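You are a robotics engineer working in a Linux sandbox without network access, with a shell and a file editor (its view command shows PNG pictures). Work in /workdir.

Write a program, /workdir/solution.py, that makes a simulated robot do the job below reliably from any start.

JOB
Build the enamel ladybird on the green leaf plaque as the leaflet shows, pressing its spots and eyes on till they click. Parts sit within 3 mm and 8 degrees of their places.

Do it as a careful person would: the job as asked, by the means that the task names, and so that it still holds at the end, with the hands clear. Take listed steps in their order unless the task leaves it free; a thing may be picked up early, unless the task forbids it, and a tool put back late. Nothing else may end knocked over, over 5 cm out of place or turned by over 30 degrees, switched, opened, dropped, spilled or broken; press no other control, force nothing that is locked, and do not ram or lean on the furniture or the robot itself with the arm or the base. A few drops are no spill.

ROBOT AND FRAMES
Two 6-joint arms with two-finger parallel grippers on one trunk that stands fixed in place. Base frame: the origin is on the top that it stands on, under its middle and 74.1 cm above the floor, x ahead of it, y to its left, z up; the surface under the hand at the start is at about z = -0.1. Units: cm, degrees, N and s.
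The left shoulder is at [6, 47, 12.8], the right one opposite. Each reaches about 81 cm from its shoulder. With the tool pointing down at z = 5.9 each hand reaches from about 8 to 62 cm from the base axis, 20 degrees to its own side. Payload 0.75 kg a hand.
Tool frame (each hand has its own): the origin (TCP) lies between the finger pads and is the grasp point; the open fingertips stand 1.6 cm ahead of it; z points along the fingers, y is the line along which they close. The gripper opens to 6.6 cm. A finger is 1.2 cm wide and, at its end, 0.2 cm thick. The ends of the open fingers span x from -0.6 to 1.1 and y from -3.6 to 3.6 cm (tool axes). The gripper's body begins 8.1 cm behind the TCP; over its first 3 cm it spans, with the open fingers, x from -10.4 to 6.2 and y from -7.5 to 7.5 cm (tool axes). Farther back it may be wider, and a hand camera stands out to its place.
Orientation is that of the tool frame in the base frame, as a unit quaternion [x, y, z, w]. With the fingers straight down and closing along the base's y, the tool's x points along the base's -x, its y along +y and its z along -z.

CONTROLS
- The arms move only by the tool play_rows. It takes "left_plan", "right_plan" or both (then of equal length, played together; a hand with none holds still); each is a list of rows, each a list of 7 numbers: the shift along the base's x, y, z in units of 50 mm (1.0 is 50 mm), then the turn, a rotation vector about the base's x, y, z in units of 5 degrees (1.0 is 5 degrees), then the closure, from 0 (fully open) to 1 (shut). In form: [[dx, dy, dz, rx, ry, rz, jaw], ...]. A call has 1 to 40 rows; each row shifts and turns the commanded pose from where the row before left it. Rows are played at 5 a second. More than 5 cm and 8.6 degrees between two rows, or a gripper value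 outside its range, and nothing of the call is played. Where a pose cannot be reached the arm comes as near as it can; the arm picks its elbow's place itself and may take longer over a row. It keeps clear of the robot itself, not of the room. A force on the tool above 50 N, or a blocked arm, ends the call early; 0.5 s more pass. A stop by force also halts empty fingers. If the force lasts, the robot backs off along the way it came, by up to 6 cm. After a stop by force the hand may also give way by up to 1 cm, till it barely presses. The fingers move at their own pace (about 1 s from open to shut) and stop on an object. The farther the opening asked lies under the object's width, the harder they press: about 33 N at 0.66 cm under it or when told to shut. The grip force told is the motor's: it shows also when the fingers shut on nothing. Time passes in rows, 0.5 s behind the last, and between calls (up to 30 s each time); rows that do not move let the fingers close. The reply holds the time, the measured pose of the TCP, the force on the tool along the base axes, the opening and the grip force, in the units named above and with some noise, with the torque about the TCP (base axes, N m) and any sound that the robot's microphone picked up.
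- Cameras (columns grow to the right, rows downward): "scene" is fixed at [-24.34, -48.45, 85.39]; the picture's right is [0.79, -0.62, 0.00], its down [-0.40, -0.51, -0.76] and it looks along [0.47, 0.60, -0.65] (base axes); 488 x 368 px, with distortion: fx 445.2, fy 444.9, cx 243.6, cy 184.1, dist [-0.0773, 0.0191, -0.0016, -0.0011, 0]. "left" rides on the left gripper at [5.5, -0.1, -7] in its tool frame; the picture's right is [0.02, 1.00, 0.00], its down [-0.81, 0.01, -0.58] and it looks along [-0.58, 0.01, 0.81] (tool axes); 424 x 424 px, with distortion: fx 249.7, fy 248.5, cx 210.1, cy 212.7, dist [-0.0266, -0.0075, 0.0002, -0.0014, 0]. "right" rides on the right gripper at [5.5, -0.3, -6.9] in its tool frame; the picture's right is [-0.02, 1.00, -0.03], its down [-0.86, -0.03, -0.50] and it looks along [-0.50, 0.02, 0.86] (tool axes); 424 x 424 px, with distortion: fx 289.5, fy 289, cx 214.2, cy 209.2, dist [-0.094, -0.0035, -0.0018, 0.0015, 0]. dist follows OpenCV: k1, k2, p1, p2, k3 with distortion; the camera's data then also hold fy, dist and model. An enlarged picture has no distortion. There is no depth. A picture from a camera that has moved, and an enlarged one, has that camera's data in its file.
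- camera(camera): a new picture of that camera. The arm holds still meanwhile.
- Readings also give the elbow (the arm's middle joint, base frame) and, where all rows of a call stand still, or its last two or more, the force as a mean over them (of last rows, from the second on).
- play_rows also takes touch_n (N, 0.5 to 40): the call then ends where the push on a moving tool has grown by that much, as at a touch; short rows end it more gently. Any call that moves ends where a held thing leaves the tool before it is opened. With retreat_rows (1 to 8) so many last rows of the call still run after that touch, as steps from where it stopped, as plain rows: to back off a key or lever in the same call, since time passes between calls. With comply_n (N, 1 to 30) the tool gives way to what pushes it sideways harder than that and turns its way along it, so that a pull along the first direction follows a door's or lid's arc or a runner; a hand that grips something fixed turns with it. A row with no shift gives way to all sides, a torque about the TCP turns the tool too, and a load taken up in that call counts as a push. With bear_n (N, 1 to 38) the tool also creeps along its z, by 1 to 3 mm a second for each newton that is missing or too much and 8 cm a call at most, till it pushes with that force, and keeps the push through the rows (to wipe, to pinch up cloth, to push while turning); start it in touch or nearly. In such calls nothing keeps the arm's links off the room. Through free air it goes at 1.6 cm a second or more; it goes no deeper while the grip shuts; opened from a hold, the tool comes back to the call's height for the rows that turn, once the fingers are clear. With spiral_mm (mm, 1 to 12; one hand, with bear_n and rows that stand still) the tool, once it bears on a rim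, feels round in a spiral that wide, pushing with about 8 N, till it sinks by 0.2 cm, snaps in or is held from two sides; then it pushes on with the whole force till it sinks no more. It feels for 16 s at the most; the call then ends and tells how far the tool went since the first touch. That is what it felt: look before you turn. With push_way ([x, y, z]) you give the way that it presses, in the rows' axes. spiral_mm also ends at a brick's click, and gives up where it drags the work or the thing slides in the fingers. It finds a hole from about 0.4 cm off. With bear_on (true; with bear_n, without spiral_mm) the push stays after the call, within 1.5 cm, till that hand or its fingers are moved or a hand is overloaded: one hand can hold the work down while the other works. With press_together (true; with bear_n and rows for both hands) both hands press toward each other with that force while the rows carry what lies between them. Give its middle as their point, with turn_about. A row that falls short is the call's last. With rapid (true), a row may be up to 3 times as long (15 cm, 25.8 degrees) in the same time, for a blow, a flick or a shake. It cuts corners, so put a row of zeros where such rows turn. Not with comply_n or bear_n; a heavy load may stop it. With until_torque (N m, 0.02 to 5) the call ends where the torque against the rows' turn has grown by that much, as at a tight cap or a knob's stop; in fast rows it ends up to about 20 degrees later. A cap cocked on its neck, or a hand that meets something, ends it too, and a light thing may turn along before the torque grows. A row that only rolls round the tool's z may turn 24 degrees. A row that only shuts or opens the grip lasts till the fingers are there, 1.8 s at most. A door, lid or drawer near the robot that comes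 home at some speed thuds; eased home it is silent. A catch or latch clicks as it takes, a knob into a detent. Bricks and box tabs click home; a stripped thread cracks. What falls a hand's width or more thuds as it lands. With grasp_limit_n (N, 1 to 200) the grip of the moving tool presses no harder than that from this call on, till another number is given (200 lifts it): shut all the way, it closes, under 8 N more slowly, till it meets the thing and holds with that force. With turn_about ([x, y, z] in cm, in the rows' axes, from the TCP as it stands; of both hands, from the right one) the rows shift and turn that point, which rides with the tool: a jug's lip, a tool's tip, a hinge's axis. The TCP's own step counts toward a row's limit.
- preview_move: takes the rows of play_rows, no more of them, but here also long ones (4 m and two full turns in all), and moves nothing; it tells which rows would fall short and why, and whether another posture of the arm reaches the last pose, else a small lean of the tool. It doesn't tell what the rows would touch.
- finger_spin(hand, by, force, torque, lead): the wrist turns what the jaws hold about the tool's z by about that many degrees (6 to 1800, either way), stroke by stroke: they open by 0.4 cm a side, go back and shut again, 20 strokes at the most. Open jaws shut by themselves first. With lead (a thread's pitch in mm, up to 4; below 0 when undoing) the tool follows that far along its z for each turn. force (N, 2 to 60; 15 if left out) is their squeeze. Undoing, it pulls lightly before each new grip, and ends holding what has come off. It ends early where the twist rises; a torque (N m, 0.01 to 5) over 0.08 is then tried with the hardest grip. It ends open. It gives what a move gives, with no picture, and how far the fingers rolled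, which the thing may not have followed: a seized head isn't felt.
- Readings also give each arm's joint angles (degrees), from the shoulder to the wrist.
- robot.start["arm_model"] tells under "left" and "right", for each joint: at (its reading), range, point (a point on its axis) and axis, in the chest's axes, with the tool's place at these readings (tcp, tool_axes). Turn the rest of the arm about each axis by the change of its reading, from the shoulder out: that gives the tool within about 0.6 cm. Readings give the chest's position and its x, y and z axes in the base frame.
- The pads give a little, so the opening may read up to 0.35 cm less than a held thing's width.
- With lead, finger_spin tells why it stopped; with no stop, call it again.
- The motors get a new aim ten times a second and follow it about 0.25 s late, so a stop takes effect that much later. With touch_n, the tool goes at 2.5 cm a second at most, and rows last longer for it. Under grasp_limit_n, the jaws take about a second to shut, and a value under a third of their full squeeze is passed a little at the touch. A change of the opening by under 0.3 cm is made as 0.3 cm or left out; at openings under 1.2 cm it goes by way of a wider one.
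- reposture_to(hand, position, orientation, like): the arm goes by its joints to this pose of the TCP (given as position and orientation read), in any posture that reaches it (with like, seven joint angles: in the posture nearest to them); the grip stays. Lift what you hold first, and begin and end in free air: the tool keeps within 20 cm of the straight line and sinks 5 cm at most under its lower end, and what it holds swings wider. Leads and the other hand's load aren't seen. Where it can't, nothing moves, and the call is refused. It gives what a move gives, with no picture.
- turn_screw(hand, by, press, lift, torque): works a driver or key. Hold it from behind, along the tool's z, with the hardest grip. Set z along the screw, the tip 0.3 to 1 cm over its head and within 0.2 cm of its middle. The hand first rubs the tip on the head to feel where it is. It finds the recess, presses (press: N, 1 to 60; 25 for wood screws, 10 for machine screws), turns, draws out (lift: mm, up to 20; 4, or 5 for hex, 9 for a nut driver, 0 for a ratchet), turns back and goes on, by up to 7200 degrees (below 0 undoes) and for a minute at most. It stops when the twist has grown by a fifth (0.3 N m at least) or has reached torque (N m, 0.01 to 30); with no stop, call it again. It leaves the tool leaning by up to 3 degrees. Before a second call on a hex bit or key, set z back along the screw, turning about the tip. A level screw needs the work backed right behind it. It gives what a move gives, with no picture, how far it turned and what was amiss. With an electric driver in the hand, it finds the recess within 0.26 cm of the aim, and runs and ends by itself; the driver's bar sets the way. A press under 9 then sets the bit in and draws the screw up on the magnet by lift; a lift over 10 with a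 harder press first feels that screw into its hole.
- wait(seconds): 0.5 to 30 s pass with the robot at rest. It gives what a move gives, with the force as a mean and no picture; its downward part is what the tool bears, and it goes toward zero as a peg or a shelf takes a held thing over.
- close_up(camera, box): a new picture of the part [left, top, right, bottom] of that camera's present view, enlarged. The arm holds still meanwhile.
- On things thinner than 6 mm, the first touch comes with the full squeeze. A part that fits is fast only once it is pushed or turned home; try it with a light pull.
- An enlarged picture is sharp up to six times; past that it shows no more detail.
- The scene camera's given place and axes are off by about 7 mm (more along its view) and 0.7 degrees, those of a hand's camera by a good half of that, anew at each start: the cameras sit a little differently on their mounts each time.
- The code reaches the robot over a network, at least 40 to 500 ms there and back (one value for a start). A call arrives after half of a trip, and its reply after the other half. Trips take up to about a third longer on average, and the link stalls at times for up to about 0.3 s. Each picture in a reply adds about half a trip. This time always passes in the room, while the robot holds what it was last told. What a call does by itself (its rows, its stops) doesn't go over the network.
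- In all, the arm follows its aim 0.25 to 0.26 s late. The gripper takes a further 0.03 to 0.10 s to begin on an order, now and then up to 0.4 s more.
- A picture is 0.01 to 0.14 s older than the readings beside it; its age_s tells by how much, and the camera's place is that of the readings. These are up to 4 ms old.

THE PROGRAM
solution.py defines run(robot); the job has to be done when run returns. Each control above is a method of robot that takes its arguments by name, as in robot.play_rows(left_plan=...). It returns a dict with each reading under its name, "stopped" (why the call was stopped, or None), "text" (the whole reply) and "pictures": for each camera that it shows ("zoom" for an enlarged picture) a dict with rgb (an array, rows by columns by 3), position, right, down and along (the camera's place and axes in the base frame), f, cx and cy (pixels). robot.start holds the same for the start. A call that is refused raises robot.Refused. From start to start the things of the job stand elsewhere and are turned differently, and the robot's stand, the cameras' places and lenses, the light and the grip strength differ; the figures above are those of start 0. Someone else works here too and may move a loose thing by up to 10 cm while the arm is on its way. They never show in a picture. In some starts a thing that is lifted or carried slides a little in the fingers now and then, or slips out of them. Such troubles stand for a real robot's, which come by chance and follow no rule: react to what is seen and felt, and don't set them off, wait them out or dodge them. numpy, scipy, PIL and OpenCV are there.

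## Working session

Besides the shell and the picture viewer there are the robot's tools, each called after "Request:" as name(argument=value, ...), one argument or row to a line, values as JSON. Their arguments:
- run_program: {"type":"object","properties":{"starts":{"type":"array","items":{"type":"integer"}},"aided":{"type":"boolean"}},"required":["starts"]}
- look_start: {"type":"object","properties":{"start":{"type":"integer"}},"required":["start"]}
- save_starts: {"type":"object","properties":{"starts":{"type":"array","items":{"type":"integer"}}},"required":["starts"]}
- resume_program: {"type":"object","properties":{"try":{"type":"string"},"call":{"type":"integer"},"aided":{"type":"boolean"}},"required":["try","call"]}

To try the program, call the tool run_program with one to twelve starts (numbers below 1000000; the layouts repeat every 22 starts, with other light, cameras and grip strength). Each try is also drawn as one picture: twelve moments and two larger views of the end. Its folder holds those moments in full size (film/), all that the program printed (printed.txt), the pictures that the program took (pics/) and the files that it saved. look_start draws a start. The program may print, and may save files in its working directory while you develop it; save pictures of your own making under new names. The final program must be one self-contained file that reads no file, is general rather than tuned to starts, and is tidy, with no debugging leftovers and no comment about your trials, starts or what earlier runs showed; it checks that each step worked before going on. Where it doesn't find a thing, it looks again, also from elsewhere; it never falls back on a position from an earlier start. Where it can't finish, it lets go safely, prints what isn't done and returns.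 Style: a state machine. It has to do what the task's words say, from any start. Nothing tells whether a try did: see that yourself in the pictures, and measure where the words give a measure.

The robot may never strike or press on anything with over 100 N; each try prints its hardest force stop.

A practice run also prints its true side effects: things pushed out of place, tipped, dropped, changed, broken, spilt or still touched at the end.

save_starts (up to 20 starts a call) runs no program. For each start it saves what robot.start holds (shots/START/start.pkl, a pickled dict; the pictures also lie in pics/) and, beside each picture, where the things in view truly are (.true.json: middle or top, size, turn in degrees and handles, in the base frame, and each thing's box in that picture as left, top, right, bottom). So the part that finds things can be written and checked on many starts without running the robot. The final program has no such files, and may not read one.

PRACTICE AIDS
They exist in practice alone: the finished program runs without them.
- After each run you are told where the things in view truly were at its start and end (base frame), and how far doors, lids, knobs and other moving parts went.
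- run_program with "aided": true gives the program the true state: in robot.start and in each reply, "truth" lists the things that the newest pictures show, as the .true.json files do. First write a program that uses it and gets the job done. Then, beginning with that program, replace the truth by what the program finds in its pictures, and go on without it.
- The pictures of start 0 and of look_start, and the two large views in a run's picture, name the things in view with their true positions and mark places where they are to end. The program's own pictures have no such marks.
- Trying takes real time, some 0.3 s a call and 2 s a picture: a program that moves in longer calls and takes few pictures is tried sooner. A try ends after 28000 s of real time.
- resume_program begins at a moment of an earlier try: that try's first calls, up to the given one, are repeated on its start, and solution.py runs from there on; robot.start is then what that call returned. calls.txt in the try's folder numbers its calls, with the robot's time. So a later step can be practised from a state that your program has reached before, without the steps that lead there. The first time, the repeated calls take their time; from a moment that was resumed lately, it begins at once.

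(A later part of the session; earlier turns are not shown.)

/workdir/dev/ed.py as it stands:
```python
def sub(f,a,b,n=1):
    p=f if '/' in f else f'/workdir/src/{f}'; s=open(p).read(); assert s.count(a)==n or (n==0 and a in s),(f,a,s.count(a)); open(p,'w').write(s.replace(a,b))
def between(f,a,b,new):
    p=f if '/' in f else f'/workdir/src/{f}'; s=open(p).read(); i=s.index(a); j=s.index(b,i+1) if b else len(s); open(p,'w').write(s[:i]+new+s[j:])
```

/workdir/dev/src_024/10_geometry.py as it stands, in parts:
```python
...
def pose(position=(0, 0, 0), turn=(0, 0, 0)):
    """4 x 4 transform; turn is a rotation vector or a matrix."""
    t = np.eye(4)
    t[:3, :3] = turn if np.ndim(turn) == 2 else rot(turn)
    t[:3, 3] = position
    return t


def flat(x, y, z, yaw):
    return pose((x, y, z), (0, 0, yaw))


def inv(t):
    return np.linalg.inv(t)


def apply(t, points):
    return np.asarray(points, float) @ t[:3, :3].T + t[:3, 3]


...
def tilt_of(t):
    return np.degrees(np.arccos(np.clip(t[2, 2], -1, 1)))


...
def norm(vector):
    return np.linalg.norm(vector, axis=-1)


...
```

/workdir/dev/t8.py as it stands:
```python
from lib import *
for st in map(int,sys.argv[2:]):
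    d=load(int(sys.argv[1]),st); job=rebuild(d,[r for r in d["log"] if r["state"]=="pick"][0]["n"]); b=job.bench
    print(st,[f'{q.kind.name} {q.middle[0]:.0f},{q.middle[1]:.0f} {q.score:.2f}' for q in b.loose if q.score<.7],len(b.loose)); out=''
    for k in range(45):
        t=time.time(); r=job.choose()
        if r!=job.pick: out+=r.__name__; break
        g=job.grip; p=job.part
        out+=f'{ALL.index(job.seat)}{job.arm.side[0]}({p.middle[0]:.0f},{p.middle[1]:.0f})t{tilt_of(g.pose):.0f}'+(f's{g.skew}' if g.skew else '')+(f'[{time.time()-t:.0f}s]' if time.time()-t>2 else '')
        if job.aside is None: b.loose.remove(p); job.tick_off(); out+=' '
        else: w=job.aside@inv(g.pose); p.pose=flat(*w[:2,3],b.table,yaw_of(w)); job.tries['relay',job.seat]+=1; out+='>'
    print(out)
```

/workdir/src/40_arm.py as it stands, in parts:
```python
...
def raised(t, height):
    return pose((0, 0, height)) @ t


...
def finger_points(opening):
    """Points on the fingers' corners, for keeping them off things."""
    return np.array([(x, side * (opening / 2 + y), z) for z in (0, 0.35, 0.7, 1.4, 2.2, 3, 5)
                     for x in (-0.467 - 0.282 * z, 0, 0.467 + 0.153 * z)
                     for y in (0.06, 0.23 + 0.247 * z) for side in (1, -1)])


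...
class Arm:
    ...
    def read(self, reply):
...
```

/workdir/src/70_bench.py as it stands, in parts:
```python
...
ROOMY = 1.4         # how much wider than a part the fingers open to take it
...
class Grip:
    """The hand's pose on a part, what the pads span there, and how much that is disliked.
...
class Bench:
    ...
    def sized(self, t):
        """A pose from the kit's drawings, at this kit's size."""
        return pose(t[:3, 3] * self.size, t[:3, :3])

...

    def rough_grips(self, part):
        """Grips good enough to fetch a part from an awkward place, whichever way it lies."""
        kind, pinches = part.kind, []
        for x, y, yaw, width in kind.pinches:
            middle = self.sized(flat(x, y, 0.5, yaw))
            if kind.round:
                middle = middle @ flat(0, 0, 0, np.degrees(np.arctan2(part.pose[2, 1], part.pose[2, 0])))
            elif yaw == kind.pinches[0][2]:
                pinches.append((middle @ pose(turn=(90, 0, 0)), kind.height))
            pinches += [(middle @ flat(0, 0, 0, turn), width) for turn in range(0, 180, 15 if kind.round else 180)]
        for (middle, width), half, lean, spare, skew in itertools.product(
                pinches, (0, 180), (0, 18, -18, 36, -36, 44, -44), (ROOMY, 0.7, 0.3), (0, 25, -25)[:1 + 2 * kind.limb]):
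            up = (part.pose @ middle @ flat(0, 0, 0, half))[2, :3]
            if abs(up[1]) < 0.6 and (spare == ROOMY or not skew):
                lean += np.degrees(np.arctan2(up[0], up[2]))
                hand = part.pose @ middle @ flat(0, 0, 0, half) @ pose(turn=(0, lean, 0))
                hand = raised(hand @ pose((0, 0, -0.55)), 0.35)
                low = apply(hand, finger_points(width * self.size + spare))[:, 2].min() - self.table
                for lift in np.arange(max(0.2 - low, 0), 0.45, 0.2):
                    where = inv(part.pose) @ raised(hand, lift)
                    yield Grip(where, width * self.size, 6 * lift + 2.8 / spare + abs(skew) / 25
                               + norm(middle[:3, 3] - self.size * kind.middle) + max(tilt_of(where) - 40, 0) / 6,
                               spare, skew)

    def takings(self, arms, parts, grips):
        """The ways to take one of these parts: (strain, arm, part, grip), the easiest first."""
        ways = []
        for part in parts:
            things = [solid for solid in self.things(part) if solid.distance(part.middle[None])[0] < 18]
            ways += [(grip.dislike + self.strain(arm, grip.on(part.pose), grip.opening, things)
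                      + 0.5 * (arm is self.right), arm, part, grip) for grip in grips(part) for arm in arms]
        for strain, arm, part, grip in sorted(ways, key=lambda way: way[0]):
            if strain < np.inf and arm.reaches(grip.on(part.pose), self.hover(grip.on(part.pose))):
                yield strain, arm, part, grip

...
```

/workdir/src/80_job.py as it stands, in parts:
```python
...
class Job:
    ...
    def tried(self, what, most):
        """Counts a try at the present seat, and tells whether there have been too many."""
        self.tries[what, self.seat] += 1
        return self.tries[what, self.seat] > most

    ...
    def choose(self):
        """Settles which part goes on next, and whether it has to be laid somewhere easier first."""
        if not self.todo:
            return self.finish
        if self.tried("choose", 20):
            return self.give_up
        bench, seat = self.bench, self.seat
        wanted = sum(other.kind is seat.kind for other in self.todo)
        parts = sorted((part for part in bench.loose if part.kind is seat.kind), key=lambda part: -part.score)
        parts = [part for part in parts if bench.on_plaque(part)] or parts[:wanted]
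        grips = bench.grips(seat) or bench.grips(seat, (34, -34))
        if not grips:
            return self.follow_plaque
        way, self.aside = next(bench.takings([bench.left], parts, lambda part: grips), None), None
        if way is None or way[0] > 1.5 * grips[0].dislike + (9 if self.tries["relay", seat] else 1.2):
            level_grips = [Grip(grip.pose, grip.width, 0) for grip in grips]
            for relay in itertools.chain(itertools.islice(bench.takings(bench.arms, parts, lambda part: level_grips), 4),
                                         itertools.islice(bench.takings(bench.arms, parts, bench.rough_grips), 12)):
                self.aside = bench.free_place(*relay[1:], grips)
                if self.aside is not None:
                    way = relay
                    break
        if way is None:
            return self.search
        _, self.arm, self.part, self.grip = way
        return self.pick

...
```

Request:
run_program(
  starts=[137,138,100,104,105,106],
  aided=true,
)

```text
start 137: the program ran to its end; ended at 2122 s after 1315 calls; force stops 0; side effects: none; picture: runs/026_start137/film.png
truly, at the start (base frame, cm): leaf plaque middle [36.9, 13.0, 1.8], turned -86.0 degrees; ladybird leg middle [34.8, 44.4, 0.5], turned -1.0 degrees; ladybird leg middle [33.5, 38.8, 0.5], turned -8.0 degrees; ladybird leg middle [34.6, 34.4, 0.5], turned 20.0 degrees; ladybird leg middle [48.8, 46.8, 0.5], turned -35.0 degrees; ladybird leg middle [43.9, 42.5, 0.5], turned 8.0 degrees; ladybird leg middle [47.1, 35.3, 0.5], turned -7.0 degrees; ladybird feeler middle [36.2, 27.9, 0.5], turned -7.0 degrees; ladybird feeler middle [47.8, 30.0, 0.5], turned 27.0 degrees; right wing case middle [28.0, -9.4, 0.5],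 turned -101.0 degrees; left wing case middle [24.7, -18.2, 0.5], turned -68.0 degrees; ladybird collar middle [44.6, -8.4, 0.5], turned -49.0 degrees; ladybird head middle [42.3, -25.0, 0.5], turned -125.0 degrees; ladybird spot middle [45.3, -2.7, 0.7], turned 79.0 degrees; ladybird spot middle [10.9, 24.4, 0.7], turned 105.0 degrees; ladybird spot middle [24.1, 33.5, 0.7], turned 95.0 degrees
truly, at the end (base frame, cm): leaf plaque middle [36.9, 13.0, 1.8], turned -86.0 degrees; ladybird leg middle [34.7, 6.1, 1.4], turned -86.0 degrees; ladybird leg middle [38.1, 19.2, 1.4], turned 64.0 degrees; ladybird leg middle [13.9, 12.6, 0.6], turned 179.0 degrees; ladybird leg middle [48.8, 46.8, 0.5], turned -35.0 degrees; ladybird leg middle [38.8, 7.0, 1.4], turned -58.0 degrees; ladybird leg middle [47.1, 35.3, 0.5], turned -7.0 degrees; ladybird feeler middle [37.9, 24.7, 0.5], turned -7.0 degrees; ladybird feeler middle [45.7, 16.0, 1.4], turned 31.0 degrees; right wing case middle [33.5, 9.9, 2.5], turned -87.0 degrees; left wing case middle [33.0, 15.6, 2.5], turned -87.0 degrees; ladybird collar middle [40.0, 13.3, 2.5], turned 93.0 degrees; ladybird head middle [43.0, 13.4, 2.5], turned -85.0 degrees; ladybird spot middle [45.3, -2.7, 0.7], turned 79.0 degrees; ladybird spot middle [11.8, 31.2, 0.7], turned 83.0 degrees; ladybird spot middle [10.9, 24.4, 0.7], turned 105.0 degrees
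DROPS mode 1 DROP 0: 176 slipped 0; 177 lost 0; 177 find_fallen 0; 228 find_fallen 0; DROP 3: 327 slipped 3; 328 lost 3; 328 find_fallen 3; 466 find_fallen 4; 516 find_fallen 4; 563 find_fallen 4; DROP 4: 597 slipped 4; 598 lost 4; 598 find_fallen 4; DROP 6: 687 slipped 6; 688 lost 6; 688 find_fallen 6; 749 relocate 8; DROP 8: 818 slipped 8; 819 lost 8; 819 find_fallen 8; STOP 909 stopped in row 7 (right hand): the held thing left the tool; the commanded pose is now the measured one
909 lost 9; 911 find_fallen 9; DROP 9: 983 slipped 9; 984 lost 9; 984 find_fallen 9; DROP 10: 1106 slipped 10; 1107 lost 10; 1107 find_fallen 10; DROP 11: 1221 slipped 11; 1222 lost 11; 1222 find_fallen 11; 1342s real

start 138: the program ran to its end; ended at 2182 s after 1287 calls; force stops 0; side effects: none; picture: runs/026_start138/film.png
truly, at the start (base frame, cm): leaf plaque middle [26.7, 13.7, 1.2], turned -87.0 degrees; ladybird leg middle [20.5, 45.7, -0.1], turned -21.0 degrees; ladybird leg middle [22.2, 41.4, -0.1], turned 12.0 degrees; ladybird leg middle [24.9, 38.3, -0.1], turned -7.0 degrees; ladybird leg middle [31.3, 47.9, -0.1], turned -6.0 degrees; ladybird leg middle [37.7, 43.9, -0.1], turned 20.0 degrees; ladybird leg middle [37.9, 38.5, -0.1], turned 10.0 degrees; ladybird feeler middle [30.8, 28.9, -0.1], turned 4.0 degrees; ladybird feeler middle [34.8, 33.8, -0.1], turned -2.0 degrees; right wing case middle [13.9, -4.0, -0.1], turned -65.0 degrees; left wing case middle [22.1, -15.1, -0.1], turned -87.0 degrees; ladybird collar middle [36.5, -6.4, -0.1], turned -99.0 degrees; ladybird head middle [32.5, -19.3, -0.1], turned -120.0 degrees; ladybird spot middle [46.8, -10.2, 0.1], turned 108.0 degrees; ladybird spot middle [36.4, -15.2,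 0.1], turned 105.0 degrees; ladybird spot middle [8.9, 31.3, 0.1], turned 65.0 degrees
truly, at the end (base frame, cm): leaf plaque middle [28.0, 12.9, 1.2], turned -82.0 degrees; ladybird leg middle [42.6, 40.3, -0.1], turned -71.0 degrees; ladybird leg middle [28.6, 19.0, 0.8], turned 71.0 degrees; ladybird leg middle [24.9, 38.3, -0.1], turned -7.0 degrees; ladybird leg middle [31.3, 47.9, -0.1], turned -6.0 degrees; ladybird leg middle [30.3, 7.2, 0.8], turned -55.0 degrees; ladybird leg middle [26.4, 6.0, 0.8], turned -83.0 degrees; ladybird feeler middle [39.1, 14.8, 0.8], turned 74.0 degrees; ladybird feeler middle [34.8, 33.8, -0.1], turned -2.0 degrees; right wing case middle [24.9, 9.6, 1.8], turned -82.0 degrees; left wing case middle [24.2, 15.1, 1.8], turned -82.0 degrees; ladybird collar middle [31.1, 13.4, 1.8], turned -81.0 degrees; ladybird head middle [33.9, 13.8, 1.8], turned -82.0 degrees; ladybird spot middle [46.8, -10.2, 0.1], turned 108.0 degrees; ladybird spot middle [36.4, -15.2, 0.1], turned 105.0 degrees; ladybird spot middle [8.9, 31.3, 0.1], turned 65.0 degrees
DROPS mode 1 DROP 0: 183 slipped 0; 184 lost 0; 184 find_fallen 0; DROP 3: 288 slipped 3; 289 lost 3; 289 find_fallen 3; 326 find_fallen 3; 455 find_fallen 4; 503 find_fallen 4; 518 relocate 4; 525 find_fallen 4; DROP 4: 560 slipped 4; 561 lost 4; 561 find_fallen 4; 606 find_fallen 4; DROP 6: 696 slipped 6; 697 lost 6; 697 find_fallen 6; DROP 8: 846 slipped 8; 847 lost 8; 847 find_fallen 8; DROP 9: 934 slipped 9; 935 lost 9; 935 find_fallen 9; DROP 10: 1056 slipped 10; 1057 lost 10; 1057 find_fallen 10; 1107 follow_plaque 10; DROP 11: 1200 slipped 11; 1201 lost 11; 1201 find_fallen 11; Not sure: a feeler does not seem to be in its place.
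1448s real

start 100: the program ran to its end; ended at 2142 s after 1149 calls; force stops 0; side effects: none; picture: runs/026_start100/film.png
truly, at the start (base frame, cm): leaf plaque middle [33.1, 20.4, 1.0], turned -93.0 degrees; ladybird leg middle [40.0, 51.2, -0.3], turned 12.0 degrees; ladybird leg middle [31.6, 46.6, -0.3], turned 4.0 degrees; ladybird leg middle [29.8, 40.4, -0.3], turned 15.0 degrees; ladybird leg middle [55.4, 37.9, -0.3], turned 17.0 degrees; ladybird leg middle [44.9, 46.7, -0.3], turned 14.0 degrees; ladybird leg middle [41.4, 39.6, -0.3], turned -16.0 degrees; ladybird feeler middle [28.5, 34.6, -0.3], turned -12.0 degrees; ladybird feeler middle [43.5, 33.4, -0.3], turned -14.0 degrees; right wing case middle [18.2, -14.9, -0.3], turned -122.0 degrees; left wing case middle [21.4, 0.5, -0.3], turned -110.0 degrees; ladybird collar middle [35.0, -6.5, -0.3], turned -82.0 degrees; ladybird head middle [33.6, -16.5, -0.3], turned -66.0 degrees; ladybird spot middle [33.6, 53.2, -0.1], turned 107.0 degrees; ladybird spot middle [55.7, -15.5, -0.1], turned 136.0 degrees; ladybird spot middle [14.9, 33.3, -0.1], turned 78.0 degrees
truly, at the end (base frame, cm): leaf plaque middle [33.0, 20.6, 1.0], turned -93.0 degrees; ladybird leg middle [40.0, 51.2, -0.3], turned 12.0 degrees; ladybird leg middle [31.6, 46.6, -0.3], turned 4.0 degrees; ladybird leg middle [34.1, 14.3, 0.6], turned -66.0 degrees; ladybird leg middle [30.0, 13.9, 0.6], turned -94.0 degrees; ladybird leg middle [40.2, 37.0, -0.3], turned 19.0 degrees; ladybird leg middle [34.9, 26.6, 0.6], turned 56.0 degrees; ladybird feeler middle [28.5, 34.6, -0.3], turned -12.0 degrees; ladybird feeler middle [42.1, 22.4, 0.6], turned 25.0 degrees; right wing case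 middle [29.2, 17.9, 1.7], turned -93.0 degrees; left wing case middle [29.5, 23.6, 1.7], turned -93.0 degrees; ladybird collar middle [36.1, 20.4, 1.7], turned 87.0 degrees; ladybird head middle [39.2, 20.2, 1.7], turned -93.0 degrees; ladybird spot middle [33.6, 53.2, -0.1], turned 107.0 degrees; ladybird spot middle [55.7, -15.5, -0.1], turned 136.0 degrees; ladybird spot middle [14.9, 33.3, -0.1], turned 78.0 degrees
DROPS mode 1 DROP 0: 178 slipped 0; 179 lost 0; 179 find_fallen 0; DROP 3: 250 slipped 3; 251 lost 3; 251 find_fallen 3; DROP 4: 404 slipped 4; 405 lost 4; 405 find_fallen 4; DROP 6: 489 slipped 6; 490 lost 6; 490 find_fallen 6; DROP 8: 614 slipped 8; 615 lost 8; 615 find_fallen 8; DROP 9: 775 slipped 9; 776 lost 9; 776 find_fallen 9; DROP 10: 905 slipped 10; 906 lost 10; 906 find_fallen 10; 965 find_fallen 10; DROP 11: 1088 slipped 11; 1089 lost 11; 1089 find_fallen 11; 1332s real

start 104: the program ran to its end; ended at 5813 s after 4113 calls; force stops 0; side effects: none; picture: runs/026_start104/film.png
truly, at the start (base frame, cm): leaf plaque middle [35.3, 21.0, 1.3], turned -101.0 degrees; ladybird leg middle [40.7, 56.0, -0.1], turned -7.0 degrees; ladybird leg middle [37.9, 48.1, -0.1], turned -30.0 degrees; ladybird leg middle [35.8, 43.4, -0.1], turned 10.0 degrees; ladybird leg middle [56.3, 45.7, -0.1], turned -36.0 degrees; ladybird leg middle [48.5, 46.7, -0.1], turned -5.0 degrees; ladybird leg middle [57.7, 39.0, -0.1], turned 3.0 degrees; ladybird feeler middle [35.7, 37.3, -0.1], turned -1.0 degrees; ladybird feeler middle [44.3, 36.3, -0.1], turned -10.0 degrees; right wing case middle [18.2, 5.7, 0.0], turned 84.0 degrees; left wing case middle [24.4, -6.9, 0.0], turned 73.0 degrees; ladybird collar middle [33.3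, 2.1, 0.0], turned -108.0 degrees; ladybird head middle [35.6, -8.8, 0.0], turned -71.0 degrees; ladybird spot middle [22.5, 48.4, 0.1], turned 87.0 degrees; ladybird spot middle [51.7, -8.7, 0.1], turned 58.0 degrees; ladybird spot middle [27.9, 44.3, 0.1], turned 98.0 degrees
truly, at the end (base frame, cm): leaf plaque middle [35.7, 22.2, 1.3], turned -103.0 degrees; ladybird leg middle [38.8, 28.0, 0.9], turned 49.0 degrees; ladybird leg middle [13.8, 12.3, -0.1], turned 0.0 degrees; ladybird leg middle [35.8, 43.4, -0.1], turned 10.0 degrees; ladybird leg middle [34.9, 18.3, 1.7], turned -19.0 degrees; ladybird leg middle [48.5, 46.7, -0.1], turned -5.0 degrees; ladybird leg middle [57.7, 39.0, -0.1], turned 3.0 degrees; ladybird feeler middle [45.3, 22.4, 0.9], turned 15.0 degrees; ladybird feeler middle [44.1, 31.3, -0.1], turned -37.0 degrees; right wing case middle [31.4, 20.2, 2.5], turned -104.0 degrees; left wing case middle [32.8, 26.0, 2.0], turned -103.0 degrees; ladybird collar middle [33.3, 2.1, 0.0], turned -108.0 degrees; ladybird head middle [35.6, -8.8, 0.0], turned -71.0 degrees; ladybird spot middle [22.5, 48.4, 0.1], turned 87.0 degrees; ladybird spot middle [51.7, -8.7, 0.1], turned 58.0 degrees; ladybird spot middle [27.9, 44.3, 0.1], turned 98.0 degrees
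DROPS mode 1 DROP 0: 184 slipped 0; 185 lost 0; 185 find_fallen 0; DROP 3: 336 slipped 3; 337 lost 3; 337 find_fallen 3; 347 search 3; 442 slipped 3; 512 slipped 3; 578 slipped 3; 654 slipped 3; 719 slipped 3; 786 slipped 3; 861 slipped 3; 932 slipped 3; 1001 slipped 3; 1067 slipped 3; 1155 slipped 3; 1232 slipped 3; 1303 slipped 3; 1368 slipped 3; 1440 slipped 3; 1509 slipped 3; 1588 slipped 3; 1661 slipped 3; 1674 give_up 3; FAILED 3
DROP 4: 1695 slipped 4; 1696 lost 4; 1696 find_fallen 4; 1739 find_fallen 4; 1786 find_fallen 4; 1883 find_fallen 4; 1965 slipped 4; 2035 slipped 4; 2105 slipped 4; 2174 slipped 4; 2249 slipped 4; 2313 slipped 4; 2388 slipped 4; 2454 slipped 4; 2517 slipped 4; 2592 slipped 4; 2660 slipped 4; 2723 slipped 4; 2786 slipped 4; 2856 slipped 4; 2925 slipped 4; 2991 slipped 4; 3005 give_up 4; FAILED 4
DROP 6: 3031 slipped 6; 3032 lost 6; 3032 find_fallen 6; DROP 8: 3153 slipped 8; 3154 lost 8; 3154 find_fallen 8; 3232 relocate 9; DROP 9: 3266 slipped 9; 3267 lost 9; 3267 find_fallen 9; 3326 find_fallen 9; 3421 find_fallen 9; 3523 find_fallen 9; 3614 find_fallen 9; 3721 find_fallen 9; 3815 find_fallen 9; STOP 3890 stopped in row 5 (left hand): the held thing left the tool; the commanded pose is now the measured one
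3891 slipped 9; 3892 lost 9; 3892 find_fallen 9; 3962 find_fallen 9; STOP 3994 stopped in row 6 (left hand): the held thing left the tool; the commanded pose is now the measured one
3995 lost 9; 3995 find_fallen 9; STOP 4026 stopped in row 3 (left hand): the held thing left the tool; the commanded pose is now the measured one
4027 lost 9; 4027 find_fallen 9; STOP 4064 stopped in row 3 (left hand): the held thing left the tool; the commanded pose is now the measured one
4064 lost 9; 4066 find_fallen 9; STOP 4100 stopped in row 3 (left hand): the held thing left the tool; the commanded pose is now the measured one
4100 lost 9; 4102 find_fallen 9; 4111 give_up 9; FAILED 9
Not done: 1 x right wing case still to be fitted.
Not done: 1 x collar still to be fitted.
Not done: 1 x head still to be fitted.
4585s real

start 105: the program ran to its end; ended at 1822 s after 1184 calls; force stops 0; side effects: none; picture: runs/026_start105/film.png
truly, at the start (base frame, cm): leaf plaque middle [37.6, 13.1, 1.4], turned -86.0 degrees; ladybird leg middle [35.8, 45.9, 0.0], turned -14.0 degrees; ladybird leg middle [33.5, 38.8, 0.0], turned 0.0 degrees; ladybird leg middle [32.1, 33.2, 0.0], turned -14.0 degrees; ladybird leg middle [45.9, 41.8, 0.0], turned 30.0 degrees; ladybird leg middle [47.9, 27.1, 0.0], turned -13.0 degrees; ladybird leg middle [35.2, 28.6, 0.0], turned -14.0 degrees; ladybird feeler middle [41.3, 34.3, 0.0], turned -20.0 degrees; ladybird feeler middle [52.7, 36.5, 0.0], turned 0.0 degrees; right wing case middle [17.6, -16.9, 0.0], turned -85.0 degrees; left wing case middle [30.3, -5.4, 0.0], turned -86.0 degrees; ladybird collar middle [41.9, -12.3, 0.0], turned -143.0 degrees; ladybird head middle [34.3, -21.1, 0.0], turned -77.0 degrees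; ladybird spot middle [20.6, 45.1, 0.2], turned 76.0 degrees; ladybird spot middle [19.8, 32.6, 0.2], turned 65.0 degrees; ladybird spot middle [26.6, 36.2, 0.2], turned 47.0 degrees
truly, at the end (base frame, cm): leaf plaque middle [37.6, 13.1, 1.4], turned -86.0 degrees; ladybird leg middle [35.8, 45.9, 0.0], turned -14.0 degrees; ladybird leg middle [33.5, 38.8, 0.0], turned 0.0 degrees; ladybird leg middle [32.1, 33.2, 0.0], turned -14.0 degrees; ladybird leg middle [45.9, 41.8, 0.0], turned 30.0 degrees; ladybird leg middle [47.9, 27.1, 0.0], turned -13.0 degrees; ladybird leg middle [35.2, 28.6, 0.0], turned -14.0 degrees; ladybird feeler middle [41.3, 34.3, 0.0], turned -20.0 degrees; ladybird feeler middle [52.7, 36.5, 0.0], turned 0.0 degrees; right wing case middle [34.1, 9.9, 2.1], turned -86.0 degrees; left wing case middle [33.7, 15.8, 2.1], turned -86.0 degrees; ladybird collar middle [41.9, -12.3, 0.0], turned -143.0 degrees; ladybird spot middle [22.2, 12.3, 0.2], turned 49.0 degrees; ladybird spot middle [33.4, 15.3, 3.4], turned 98.0 degrees; ladybird spot middle [37.1, 15.0, 3.4], turned 20.0 degrees; ladybird spot middle [15.2, 22.6, 0.2], turned 43.0 degrees
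DROPS mode 0 DROP 12: 483 slipped 12; 484 lost 12; 484 find_fallen 12; DROP 13: 656 slipped 13; 657 lost 13; 657 find_fallen 13; DROP 16: 788 slipped 16; 789 lost 16; 789 find_fallen 16; DROP 18: 926 slipped 18; 927 lost 18; 927 find_fallen 18; 955 search 18; 1078 search 19; 1116 search 19; 1150 search 19; 1182 search 19; 1182 give_up 19; FAILED 19
Not done: 1 x eye still to be fitted.
1183s real

start 106: the program ran to its end; ended at 2881 s after 1456 calls; force stops 0; side effects: none; picture: runs/026_start106/film.png
truly, at the start (base frame, cm): leaf plaque middle [39.1, 12.2, 1.2], turned -74.0 degrees; ladybird leg middle [39.0, 47.3, -0.1], turned 29.0 degrees; ladybird leg middle [58.6, 35.2, -0.1], turned -156.0 degrees; ladybird leg middle [38.0, 28.5, -0.1], turned -10.0 degrees; ladybird leg middle [46.8, 28.4, -0.1], turned 164.0 degrees; ladybird leg middle [52.2, 41.4, -0.1], turned -37.0 degrees; ladybird leg middle [47.8, 33.7, -0.1], turned -11.0 degrees; ladybird feeler middle [36.0, 37.4, -0.1], turned -2.0 degrees; ladybird feeler middle [40.2, 40.4, -0.1], turned -4.0 degrees; right wing case middle [24.7, -19.9, 0.0], turned -97.0 degrees; left wing case middle [25.5, -3.1, 0.0], turned -61.0 degrees; ladybird collar middle [33.5, -10.6, 0.0], turned -125.0 degrees; ladybird head middle [34.2, -19.0, 0.0], turned -97.0 degrees; ladybird spot middle [24.2, 40.1, 0.1], turned 49.0 degrees; ladybird spot middle [28.5, 37.1, 0.1], turned 67.0 degrees; ladybird spot middle [60.3, -14.0, 0.1], turned 62.0 degrees
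truly, at the end (base frame, cm): leaf plaque middle [39.1, 12.2, 1.2], turned -74.0 degrees; ladybird leg middle [38.2, 31.6, -0.1], turned 55.0 degrees; ladybird leg middle [38.5, 5.5, 0.8], turned -73.0 degrees; ladybird leg middle [42.0, 7.2, 0.8], turned -46.0 degrees; ladybird leg middle [46.8, 28.4, -0.1], turned 164.0 degrees; ladybird leg middle [38.8, 18.2, 0.8], turned 79.0 degrees; ladybird leg middle [47.8, 33.7, -0.1], turned -11.0 degrees; ladybird feeler middle [42.6, 23.5, 0.2], turned -24.0 degrees; ladybird feeler middle [46.4, 16.7, 0.8], turned 44.0 degrees; right wing case middle [36.5, 8.7, 1.8], turned -73.0 degrees; left wing case middle [35.1, 13.9, 1.8], turned -74.0 degrees; ladybird collar middle [41.9, 13.1, 1.8], turned 105.0 degrees; ladybird head middle [46.0, 13.5, 2.3], turned -38.0 degrees; ladybird spot middle [56.2, -25.5, 0.1], turned 65.0 degrees; ladybird spot middle [24.2, 40.1, 0.1], turned 49.0 degrees; ladybird spot middle [28.5, 37.1, 0.1], turned 67.0 degrees
DROPS mode 1 DROP 0: 181 slipped 0; 182 lost 0; 182 find_fallen 0; DROP 3: 315 slipped 3; 316 lost 3; 316 find_fallen 3; DROP 4: 448 slipped 4; 449 lost 4; 449 find_fallen 4; DROP 6: 580 slipped 6; 581 lost 6; 581 find_fallen 6; DROP 8: 664 slipped 8; 665 lost 8; 665 find_fallen 8; DROP 9: 838 slipped 9; 839 lost 9; 839 find_fallen 9; DROP 10: 953 slipped 10; 954 lost 10; 954 find_fallen 10; 1020 find_fallen 10; DROP 11: 1139 slipped 11; 1140 lost 11; 1140 find_fallen 11; 1359 search 11; 1391 search 11; 1422 search 11; 1454 search 11; 1454 give_up 11; FAILED 11
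Not done: 1 x head still to be fitted.
1754s real
```

```bash
cd /workdir; for s in 137 138 104; do echo == $s; grep -E "fallen [0-9]" runs/026_start$s/trace.txt | cut -c1-130 | head -12; done; echo == 105; awk '/^\[927\]/,/^\[960\]/' runs/026_start105/trace.txt | cut -c1-150 | head -12; echo == 106;  awk '/^\[1140\]/,/^\[1359\]/' runs/026_start106/trace.txt | cut -c1-150 | head -34
```

```text
== 137
  #184 fallen 0.70 0.89 [37.73 18.83  1.56] tilt 91 truth [([37.4, 18.8, 1.6], 90)] 3s
  #237 fallen 0.78 0.87 [13.58 12.89  0.64] tilt 80 truth [([13.4, 12.7, 0.6], 90)] 2s
  #334 fallen 0.73 0.89 [42.1   9.72  1.37] tilt 4 truth [([41.9, 9.7, 1.4], 0)] 3s
  #475 fallen 0.78 0.89 [13.31 11.65  0.63] tilt 81 truth [([13.2, 11.6, 0.6], 90)] 2s
  #525 fallen 0.81 0.87 [13.58 13.05  0.6 ] tilt 81 truth [([13.4, 12.8, 0.6], 90)] 3s
  #572 fallen 0.82 0.85 [14.12 12.76  0.61] tilt 86 truth [([13.9, 12.6, 0.6], 90)] 2s
  #605 fallen 0.63 0.85 [34.6  20.64  1.34] tilt 1 truth [([34.4, 20.5, 1.4], 0)] 2s
  #695 fallen 0.88 0.81 [38.22 24.74  0.16] tilt 2 truth [([37.9, 24.7, 0.5], 0)] 2s
  #827 fallen 0.88 0.97 [20.47  5.48  0.49] tilt 0 truth [([20.2, 5.3, 0.5], 0)] 2s
  #918 fallen 0.90 0.99 [29.54 -7.94  0.57] tilt 0 truth [([29.4, -8.0, 0.5], 0)] 2s
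  #992 fallen 0.90 0.99 [21.9   3.4   0.96] tilt 6 truth [([21.7, 3.3, 0.9], 6)] 2s
  #1114 fallen 0.94 0.95 [22.52  5.26  0.6 ] tilt 8 truth [([22.2, 5.2, 0.9], 172)] 2s
== 138
  #190 fallen 0.78 0.83 [32.61 30.92 -0.29] tilt 1 truth [([32.7, 30.7, -0.1], 0)] 2s
  #295 fallen 0.83 0.87 [30.76 16.    1.55] tilt 88 truth [([30.8, 15.9, 1.7], 87)] 3s
  #334 fallen 0.82 0.87 [12.32 21.78 -0.13] tilt 89 truth [([12.4, 21.6, 0.0], 90)] 2s
  #463 fallen 0.77 0.87 [34.32 42.65 -0.3 ] tilt 89 truth [([34.4, 42.4, 0.0], 90)] 2s
  #511 fallen 0.75 0.83 [34.15 42.17 -0.2 ] tilt 85 truth [([34.2, 42.0, 0.0], 90)] 3s
  #530 fallen 0.87 0.84 [37.77 38.44 -0.42] tilt 1 truth [([37.9, 38.3, -0.1], 0)] 2s
  #567 fallen 0.75 0.85 [29.95 26.18 -0.12] tilt 88 truth [([30.0, 26.0, 0.0], 90)] 2s
  #614 fallen 0.77 0.85 [39.53 39.8  -0.34] tilt 1 truth [([39.6, 39.6, -0.1], 0)] 2s
  #703 fallen 0.83 0.84 [34.4  19.82  0.62] tilt 1 truth [([34.5, 19.6, 0.8], 0)] 2s
  #853 fallen 0.78 0.99 [24.19  8.05  1.85] tilt 1 truth [([24.3, 7.9, 1.8], 1)] 3s
  #942 fallen 0.87 0.99 [18.93  2.    0.48] tilt 10 truth [([19.0, 1.9, 0.4], 10)] 2s
  #1063 fallen 0.71 0.33 [33.43  9.06  1.3 ] tilt 28 truth [] 3s
== 104
  #191 fallen 0.67 0.34 [34.24 24.44  1.11] tilt 25 truth [] 3s
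  #197 fallen 0.66 0.28 [32.7  24.53  1.92] tilt 97 truth [] 3s
  #203 fallen 0.66 0.40 [35.9  23.77  2.12] tilt 95 truth [] 3s
  #209 fallen 0.65 0.29 [32.39 24.69  2.15] tilt 94 truth [] 3s
  #217 fallen 0.66 0.85 [37.62 28.07  0.95] tilt 5 truth [([37.5, 28.6, 1.1], 5)] 3s
  #343 fallen 0.74 0.84 [36.41 16.1   1.36] tilt 48 truth [([36.4, 16.6, 1.4], 47)] 3s
  #1702 fallen 0.83 0.85 [23.92 11.81  0.34] tilt 91 truth [([23.9, 12.1, 0.6], 90)] 3s
  #1748 fallen 0.70 0.87 [14.24 12.95 -0.08] tilt 89 truth [([14.2, 13.3, 0.1], 90)] 3s
  #1794 fallen 0.91 0.88 [42.36 41.71 -0.11] tilt 2 truth [([42.1, 42.3, -0.1], 180)] 3s
  #1888 fallen 0.87 0.88 [31.84 15.46  1.58] tilt 17 truth [([31.8, 15.9, 1.7], 162)] 3s
  #3038 fallen 0.86 0.81 [44.19 30.57 -0.23] tilt 1 truth [([44.0, 31.2, -0.1], 0)] 2s
  #3160 fallen 0.88 0.87 [20.74  6.68  0.54] tilt 15 truth [([20.8, 7.0, 0.7], 15)] 2s
== 105
[927] 834s lost (18, 'eye')
[927] 834s find_fallen (18, 'eye')
  #934 fallen 0.84 -0.13 [33.66  9.86  3.75] tilt 94 truth [] 3s
  #943 fallen 0.83 -0.03 [37.4  14.59  4.18] tilt 21 truth [] 3s
  #951 fallen 0.78 0.96 [40.84 13.44  2.05] tilt 132 truth [] 2s
[955] 897s choose (18, 'eye')
[955] 897s search (18, 'eye')
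  #964 scan sup 0.98/85 x [-0.02  0.    0.01]
  #988 scan sup 0.40/90 x [-0.18 -0.26 -0.  ]
  #994 scan sup 0.24/88 x [-0.61  0.02 -0.  ]
   2 ['collar 42,-13 0.95', 'eye 47,-15 0.98', 'feeler 53,36 0.93', 'feeler 42,34 0.88', 'leg 34,38 0.72', 'leg 36,45 0.90', 'leg 46,41 0.79', 'leg 32
[993] 960s choose (18, 'eye')
== 106
[1140] 1178s lost (11, 'head')
[1140] 1178s find_fallen (11, 'head')
  #1146 fallen 0.71 0.34 [43.26 13.25  3.53] tilt 83 truth [] 3s
  #1155 fallen 0.70 0.32 [42.51 13.34  3.87] tilt 74 truth [] 3s
  #1163 fallen 0.61 0.18 [48.87  9.31  3.9 ] tilt 75 truth [] 3s
  #1171 fallen 0.50 0.21 [46.01  9.32  5.38] tilt 41 truth [] 3s
  #1181 fallen 0.75 0.32 [41.59 14.85  3.54] tilt 4 truth [] 3s
  #1189 fallen 0.57 0.40 [42.22 14.58  3.84] tilt 74 truth [] 3s
  #1197 fallen 0.48 0.37 [54.32  8.94  1.76] tilt 42 truth [] 2s
  #1203 fallen 0.47 0.38 [54.29 17.32  1.52] tilt 54 truth [] 2s
  #1211 fallen 0.75 -0.08 [58.24 20.55  4.17] tilt 46 truth [] 2s
  #1209 fallen 0.71 -1.00 [67.64  6.28 -0.21] tilt 0 truth [] 0s
  #1209 fallen 0.61 -1.00 [68.04  7.68 -0.21] tilt 0 truth [] 0s
  #1209 fallen 0.60 -1.00 [68.44  9.48 -0.21] tilt 0 truth [] 0s
  #1219 fallen 0.74 -1.00 [63.14 22.54 -0.21] tilt 0 truth [] 1s
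  #1225 fallen 0.53 -0.06 [58.63 22.48  4.3 ] tilt 25 truth [] 2s
  #1231 fallen 0.52 -0.18 [59.03 30.07  0.88] tilt 91 truth [] 2s
  #1239 fallen 0.52 0.24 [57.71 18.02  4.64] tilt 42 truth [] 2s
  #1247 fallen 0.48 0.32 [42.99 20.95  2.78] tilt 59 truth [] 2s
  #1253 fallen 0.47 0.23 [42.05 14.69  2.94] tilt 3 truth [] 3s
  #1261 fallen 0.46 0.26 [38.43 31.26  1.11] tilt 82 truth [] 2s
  #1267 fallen 0.43 0.31 [46.01 28.55  3.17] tilt 89 truth [] 2s
  #1275 fallen 0.66 0.37 [41.66 12.54  3.68] tilt 77 truth [] 3s
  #1283 fallen 0.60 0.28 [41.74 14.54  3.79] tilt 19 truth [] 3s
  #1291 fallen 0.57 0.29 [41.62 11.73  4.17] tilt 60 truth [] 3s
  #1299 fallen 0.57 0.11 [35.87  8.6   4.12] tilt 44 truth [] 3s
  #1310 fallen 0.58 0.31 [43.2  12.77  3.01] tilt 33 truth [([46.0, 13.5, 2.3], 77)] 3s
  #1318 fallen 0.32 0.23 [30.11  1.53  0.94] tilt 40 truth [] 2s
  #1326 fallen 0.32 0.26 [33.43  1.48  2.11] tilt 82 truth [] 2s
  #1335 fallen 0.32 0.39 [46.76  4.06  1.94] tilt 100 truth [] 2s
  #1343 fallen 0.51 -1.00 [64.86 -2.26 -0.21] tilt 0 truth [] 0s
  #1346 fallen 0.51 0.25 [54.56 -3.09  4.29] tilt 60 truth [] 2s
  #1354 fallen 0.49 0.49 [54.42  0.29  2.59] tilt 70 truth [] 2s
  #1343 fallen 0.48 0.52 [55.38  3.29  7.12] tilt 94 truth [] 1s
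```

```bash
cd /workdir && awk '/^\[1057\]/,/^\[1200\]/' runs/026_start138/trace.txt | cut -c1-230 | head -40
```

```text
[1057] 1162s lost (10, 'collar')
[1057] 1162s find_fallen (10, 'collar')
  #1063 fallen 0.71 0.33 [33.43  9.06  1.3 ] tilt 28 truth [] 3s
  #1072 fallen 0.70 0.85 [30.16 13.51  2.47] tilt 7 truth [([30.3, 13.4, 2.7], 7)] 3s
[1076] 1202s choose (10, 'collar')
   left [30.16 13.51  2.47] yaw -19 grip -90 tilt 0 at [3.05 0.   0.54] skew 0 open 3.3 None
[1076] 1202s pick (10, 'collar')
  #1081 _sight_loose sup 0.91/169 x [ 0.08  0.08  0.06 -0.09]
  #1084 _sight_loose sup 0.90/190 x [0.02 0.01 0.05 0.  ]
  lower gate 1.00: 6@197 7@158 18@125 24@110 4@102 8@78 16@76 14@74 14@73 8@62 3@48 5@29 5@11 22@-26 turned [0.45 0.33 0.48] stretch 44
  #1099 _sight_loose sup 0.88/195 x [-0.03 -0.01  0.03  0.01]
  jaws 0.00 -> 1.77 [-0.02  0.05  0.03  0.17  0.05 -0.1 ]
[1102] 1235s fit (10, 'collar')
  #1107 fitted sup 0.60/162 x [ 0.1   0.01  0.01 -0.01 -0.22 -0.37]
  #1107 fitted sup 0.87/140 x [ 0.05  0.   -0.03  0.07 -7.97 -0.29]
  #1108 _sight_plaque sup 0.28/649 x [-0.18 -0.3   0.02 -0.38]
[1107] 1253s follow_plaque (10, 'collar')
[1110] 1262s fit (10, 'collar')
  #1114 fitted sup 0.83/135 x [ 0.   -0.    0.01  0.   -0.24 -0.05]
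  #1114 fitted sup 0.85/136 x [ 0.    0.    0.    0.09 -0.42 -0.05]
  #1115 _sight_plaque sup 0.72/526 x [-0.05  0.01  0.02  0.21]
  #1118 fitted sup 0.89/135 x [ 0.02 -0.01  0.05  0.02 -1.05 -0.34]
  #1118 fitted sup 0.89/133 x [ 0.01 -0.02  0.06  0.42 -1.66 -0.41]
  #1119 _sight_plaque sup 0.68/405 x [-0.01 -0.01  0.02  0.01]
  lower gate 0.48: 14@121 4@74 8@69 13@69 14@65 7@57 4@36 5@23 5@13 4@13 2@1 turned [-0.33 -0.09 -0.21] stretch 46
[1128] 1282s release (10, 'collar')
  jaws 2.58 -> 2.55 [ 0.02 -0.01 -0.11 -0.17 -0.13 -0.03]
[1131] 1285s check (10, 'collar')
  #1134 _sight_plaque sup 0.72/911 x [0.03 0.01 0.   0.01]
  #1135 check sup 0.95/165 x [ 0.    0.02 -0.11 -0.06  0.12 -0.56]
[1134] 1286s tick_off (10, 'collar')
[1134] 1286s choose (11, 'head')
   right [ 32.49 -19.16  -0.21] yaw 60 grip 90 tilt 0 at [6.02 0.   0.39] skew 0 open 5.1 [16.  0.]
[1134] 1286s pick (11, 'head')
  #1139 _sight_loose sup 0.98/249 x [-0.02  0.01  0.    0.  ]
  #1142 _sight_loose sup 0.97/274 x [-0.02  0.    0.04 -0.14]
  lower gate 1.00: 5@192 14@145 16@109 32@75 12@48 13@25 32@21 12@6 14@8 15@9 6@-13 turned [-0.21  0.25  0.09] stretch 40
  #1154 _sight_loose sup 0.97/280 x [0.01 0.01 0.02 0.03]
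  jaws 0.00 -> 3.6 [-0.02  0.02 -0.02 -0.01  0.02  0.  ]
[1157] 1303s lay_aside (11, 'head')
```

```bash
cd /workdir/dev && cat > /tmp/e6.py <<'EOF'
from ed import *
between('70_bench.py','    def rough_grips(self, part):','    def takings','''    def _pinches(self, part):
        """Where the pads can close on a part, also across its faces: (frame, width, dislike).

        A limb on its side is best held by its ring, where the upper finger can tip it over.
        """
        kind = part.kind
        for x, y, yaw, width in kind.pinches:
            middle, off = self.sized(flat(x, y, 0.5, yaw)), norm(kind.middle[:2] - (x, y))
            if kind.round:
                middle = middle @ flat(0, 0, 0, np.degrees(np.arctan2(part.pose[2, 1], part.pose[2, 0])))
            elif yaw == kind.pinches[0][2]:
                yield middle @ pose(turn=(90, 0, 0)), kind.height * self.size, x if kind.limb else off
            for turn in range(0, 180, 15 if kind.round else 180):
                yield middle @ flat(0, 0, 0, turn), width * self.size, off

    def rough_grips(self, part):
        """Grips good enough to fetch a part from an awkward place, whichever way it lies."""
        openings = [(ROOMY, 0), (0.7, 0), (0.3, 0)] + [(ROOMY, 25), (ROOMY, -25)] * part.kind.limb
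        for (middle, width, dislike), half, lean, (spare, skew) in itertools.product(
                self._pinches(part), (0, 180), (0, 18, -18, 36, -36, 44, -44), openings):
            pads = part.pose @ middle @ flat(0, 0, 0, half)
            if abs(pads[2, 1]) > 0.6:
                continue
            lean += np.degrees(np.arctan2(pads[2, 0], pads[2, 2]))
            hand = raised(pads @ pose(turn=(0, lean, 0)) @ pose((0, 0, -0.55)), 0.35)
            low = apply(hand, finger_points(width + spare))[:, 2].min() - self.table
            dislike += 2.8 / spare + abs(skew) / 25 + max(tilt_of(inv(part.pose) @ hand) - 40, 0) / 6
            for lift in np.arange(max(0.2 - low, 0), 0.45, 0.2):
                yield Grip(inv(part.pose) @ raised(hand, lift), width, dislike + 6 * lift, spare, skew)

''')
sub('80_job.py','''        if self.tried("choose", 20):''','''        if self.tried("choose", 20) or self.tries["fit", self.seat] > 6:''')
s=open('/workdir/src/10_geometry.py').read()
if not s.startswith('"""'):
    open('/workdir/src/10_geometry.py','w').write('''"""Builds the enamel ladybird on its leaf plaque, in the order of the leaflet.

Things are found by fitting the kit's shapes to the hand cameras' pictures. The arms are first
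calibrated on the plaque. The left hand then fits each part on its pins, after either hand has
brought it within easy reach, and presses the spots and eyes on till they click.
The state machine is the class Job, at the end.
"""
'''+s)
EOF
PYTHONPATH=. python3 /tmp/e6.py; cd /workdir; dev/build.sh; cat src/*.py | awk 'length>120{print FILENAME": "FNR": "length}' | head -30; cd dev; python3 t8.py 22 132 118 2>&1 | tail -8 | cut -c1-300
```

```text
-: 1417: 122
-: 1418: 122
-: 1475: 125
-: 1690: 121
-: 1996: 121
132 [] 20
0l(43,36)t0 1l(41,46)t0 2l(56,39)t0 3l(41,43)t0 4l(47,53)t0 5l(58,49)t0 6l(50,33)t0 7l(35,34)t12 8l(28,1)t0 9r(22,-11)t0>9l(14,0)t0 10r(44,-2)t24>10l(16,0)t0 11r(33,-9)t0>11l(16,0)t0 12l(42,29)t0 13l(27,37)t0 14r(41,-13)t0>14l(16,0)t0 15r(45,-13)t0>15l(16,0)t0 16l(17,39)t24>16l(14,12)t0 17r(51,-3)t2
118 [] 20
0l(32,44)t0 1l(34,40)t0 2l(36,51)t0 3l(46,34)t0 4l(46,46)t0 5l(35,33)t0 6l(44,39)t0 7l(47,43)t0 8r(28,-4)t0>8l(14,0)t0 9r(21,-12)t0>9l(14,0)t0 10r(45,-8)t12>10l(16,0)t0 11r(33,-14)t0>11l(16,0)t0 12l(26,32)t0 13l(21,39)t0 14l(23,44)t0 15r(46,-18)t0>15l(16,0)t0 16l(41,1)t12>16l(14,12)t0 17r(63,-6)t44>
```

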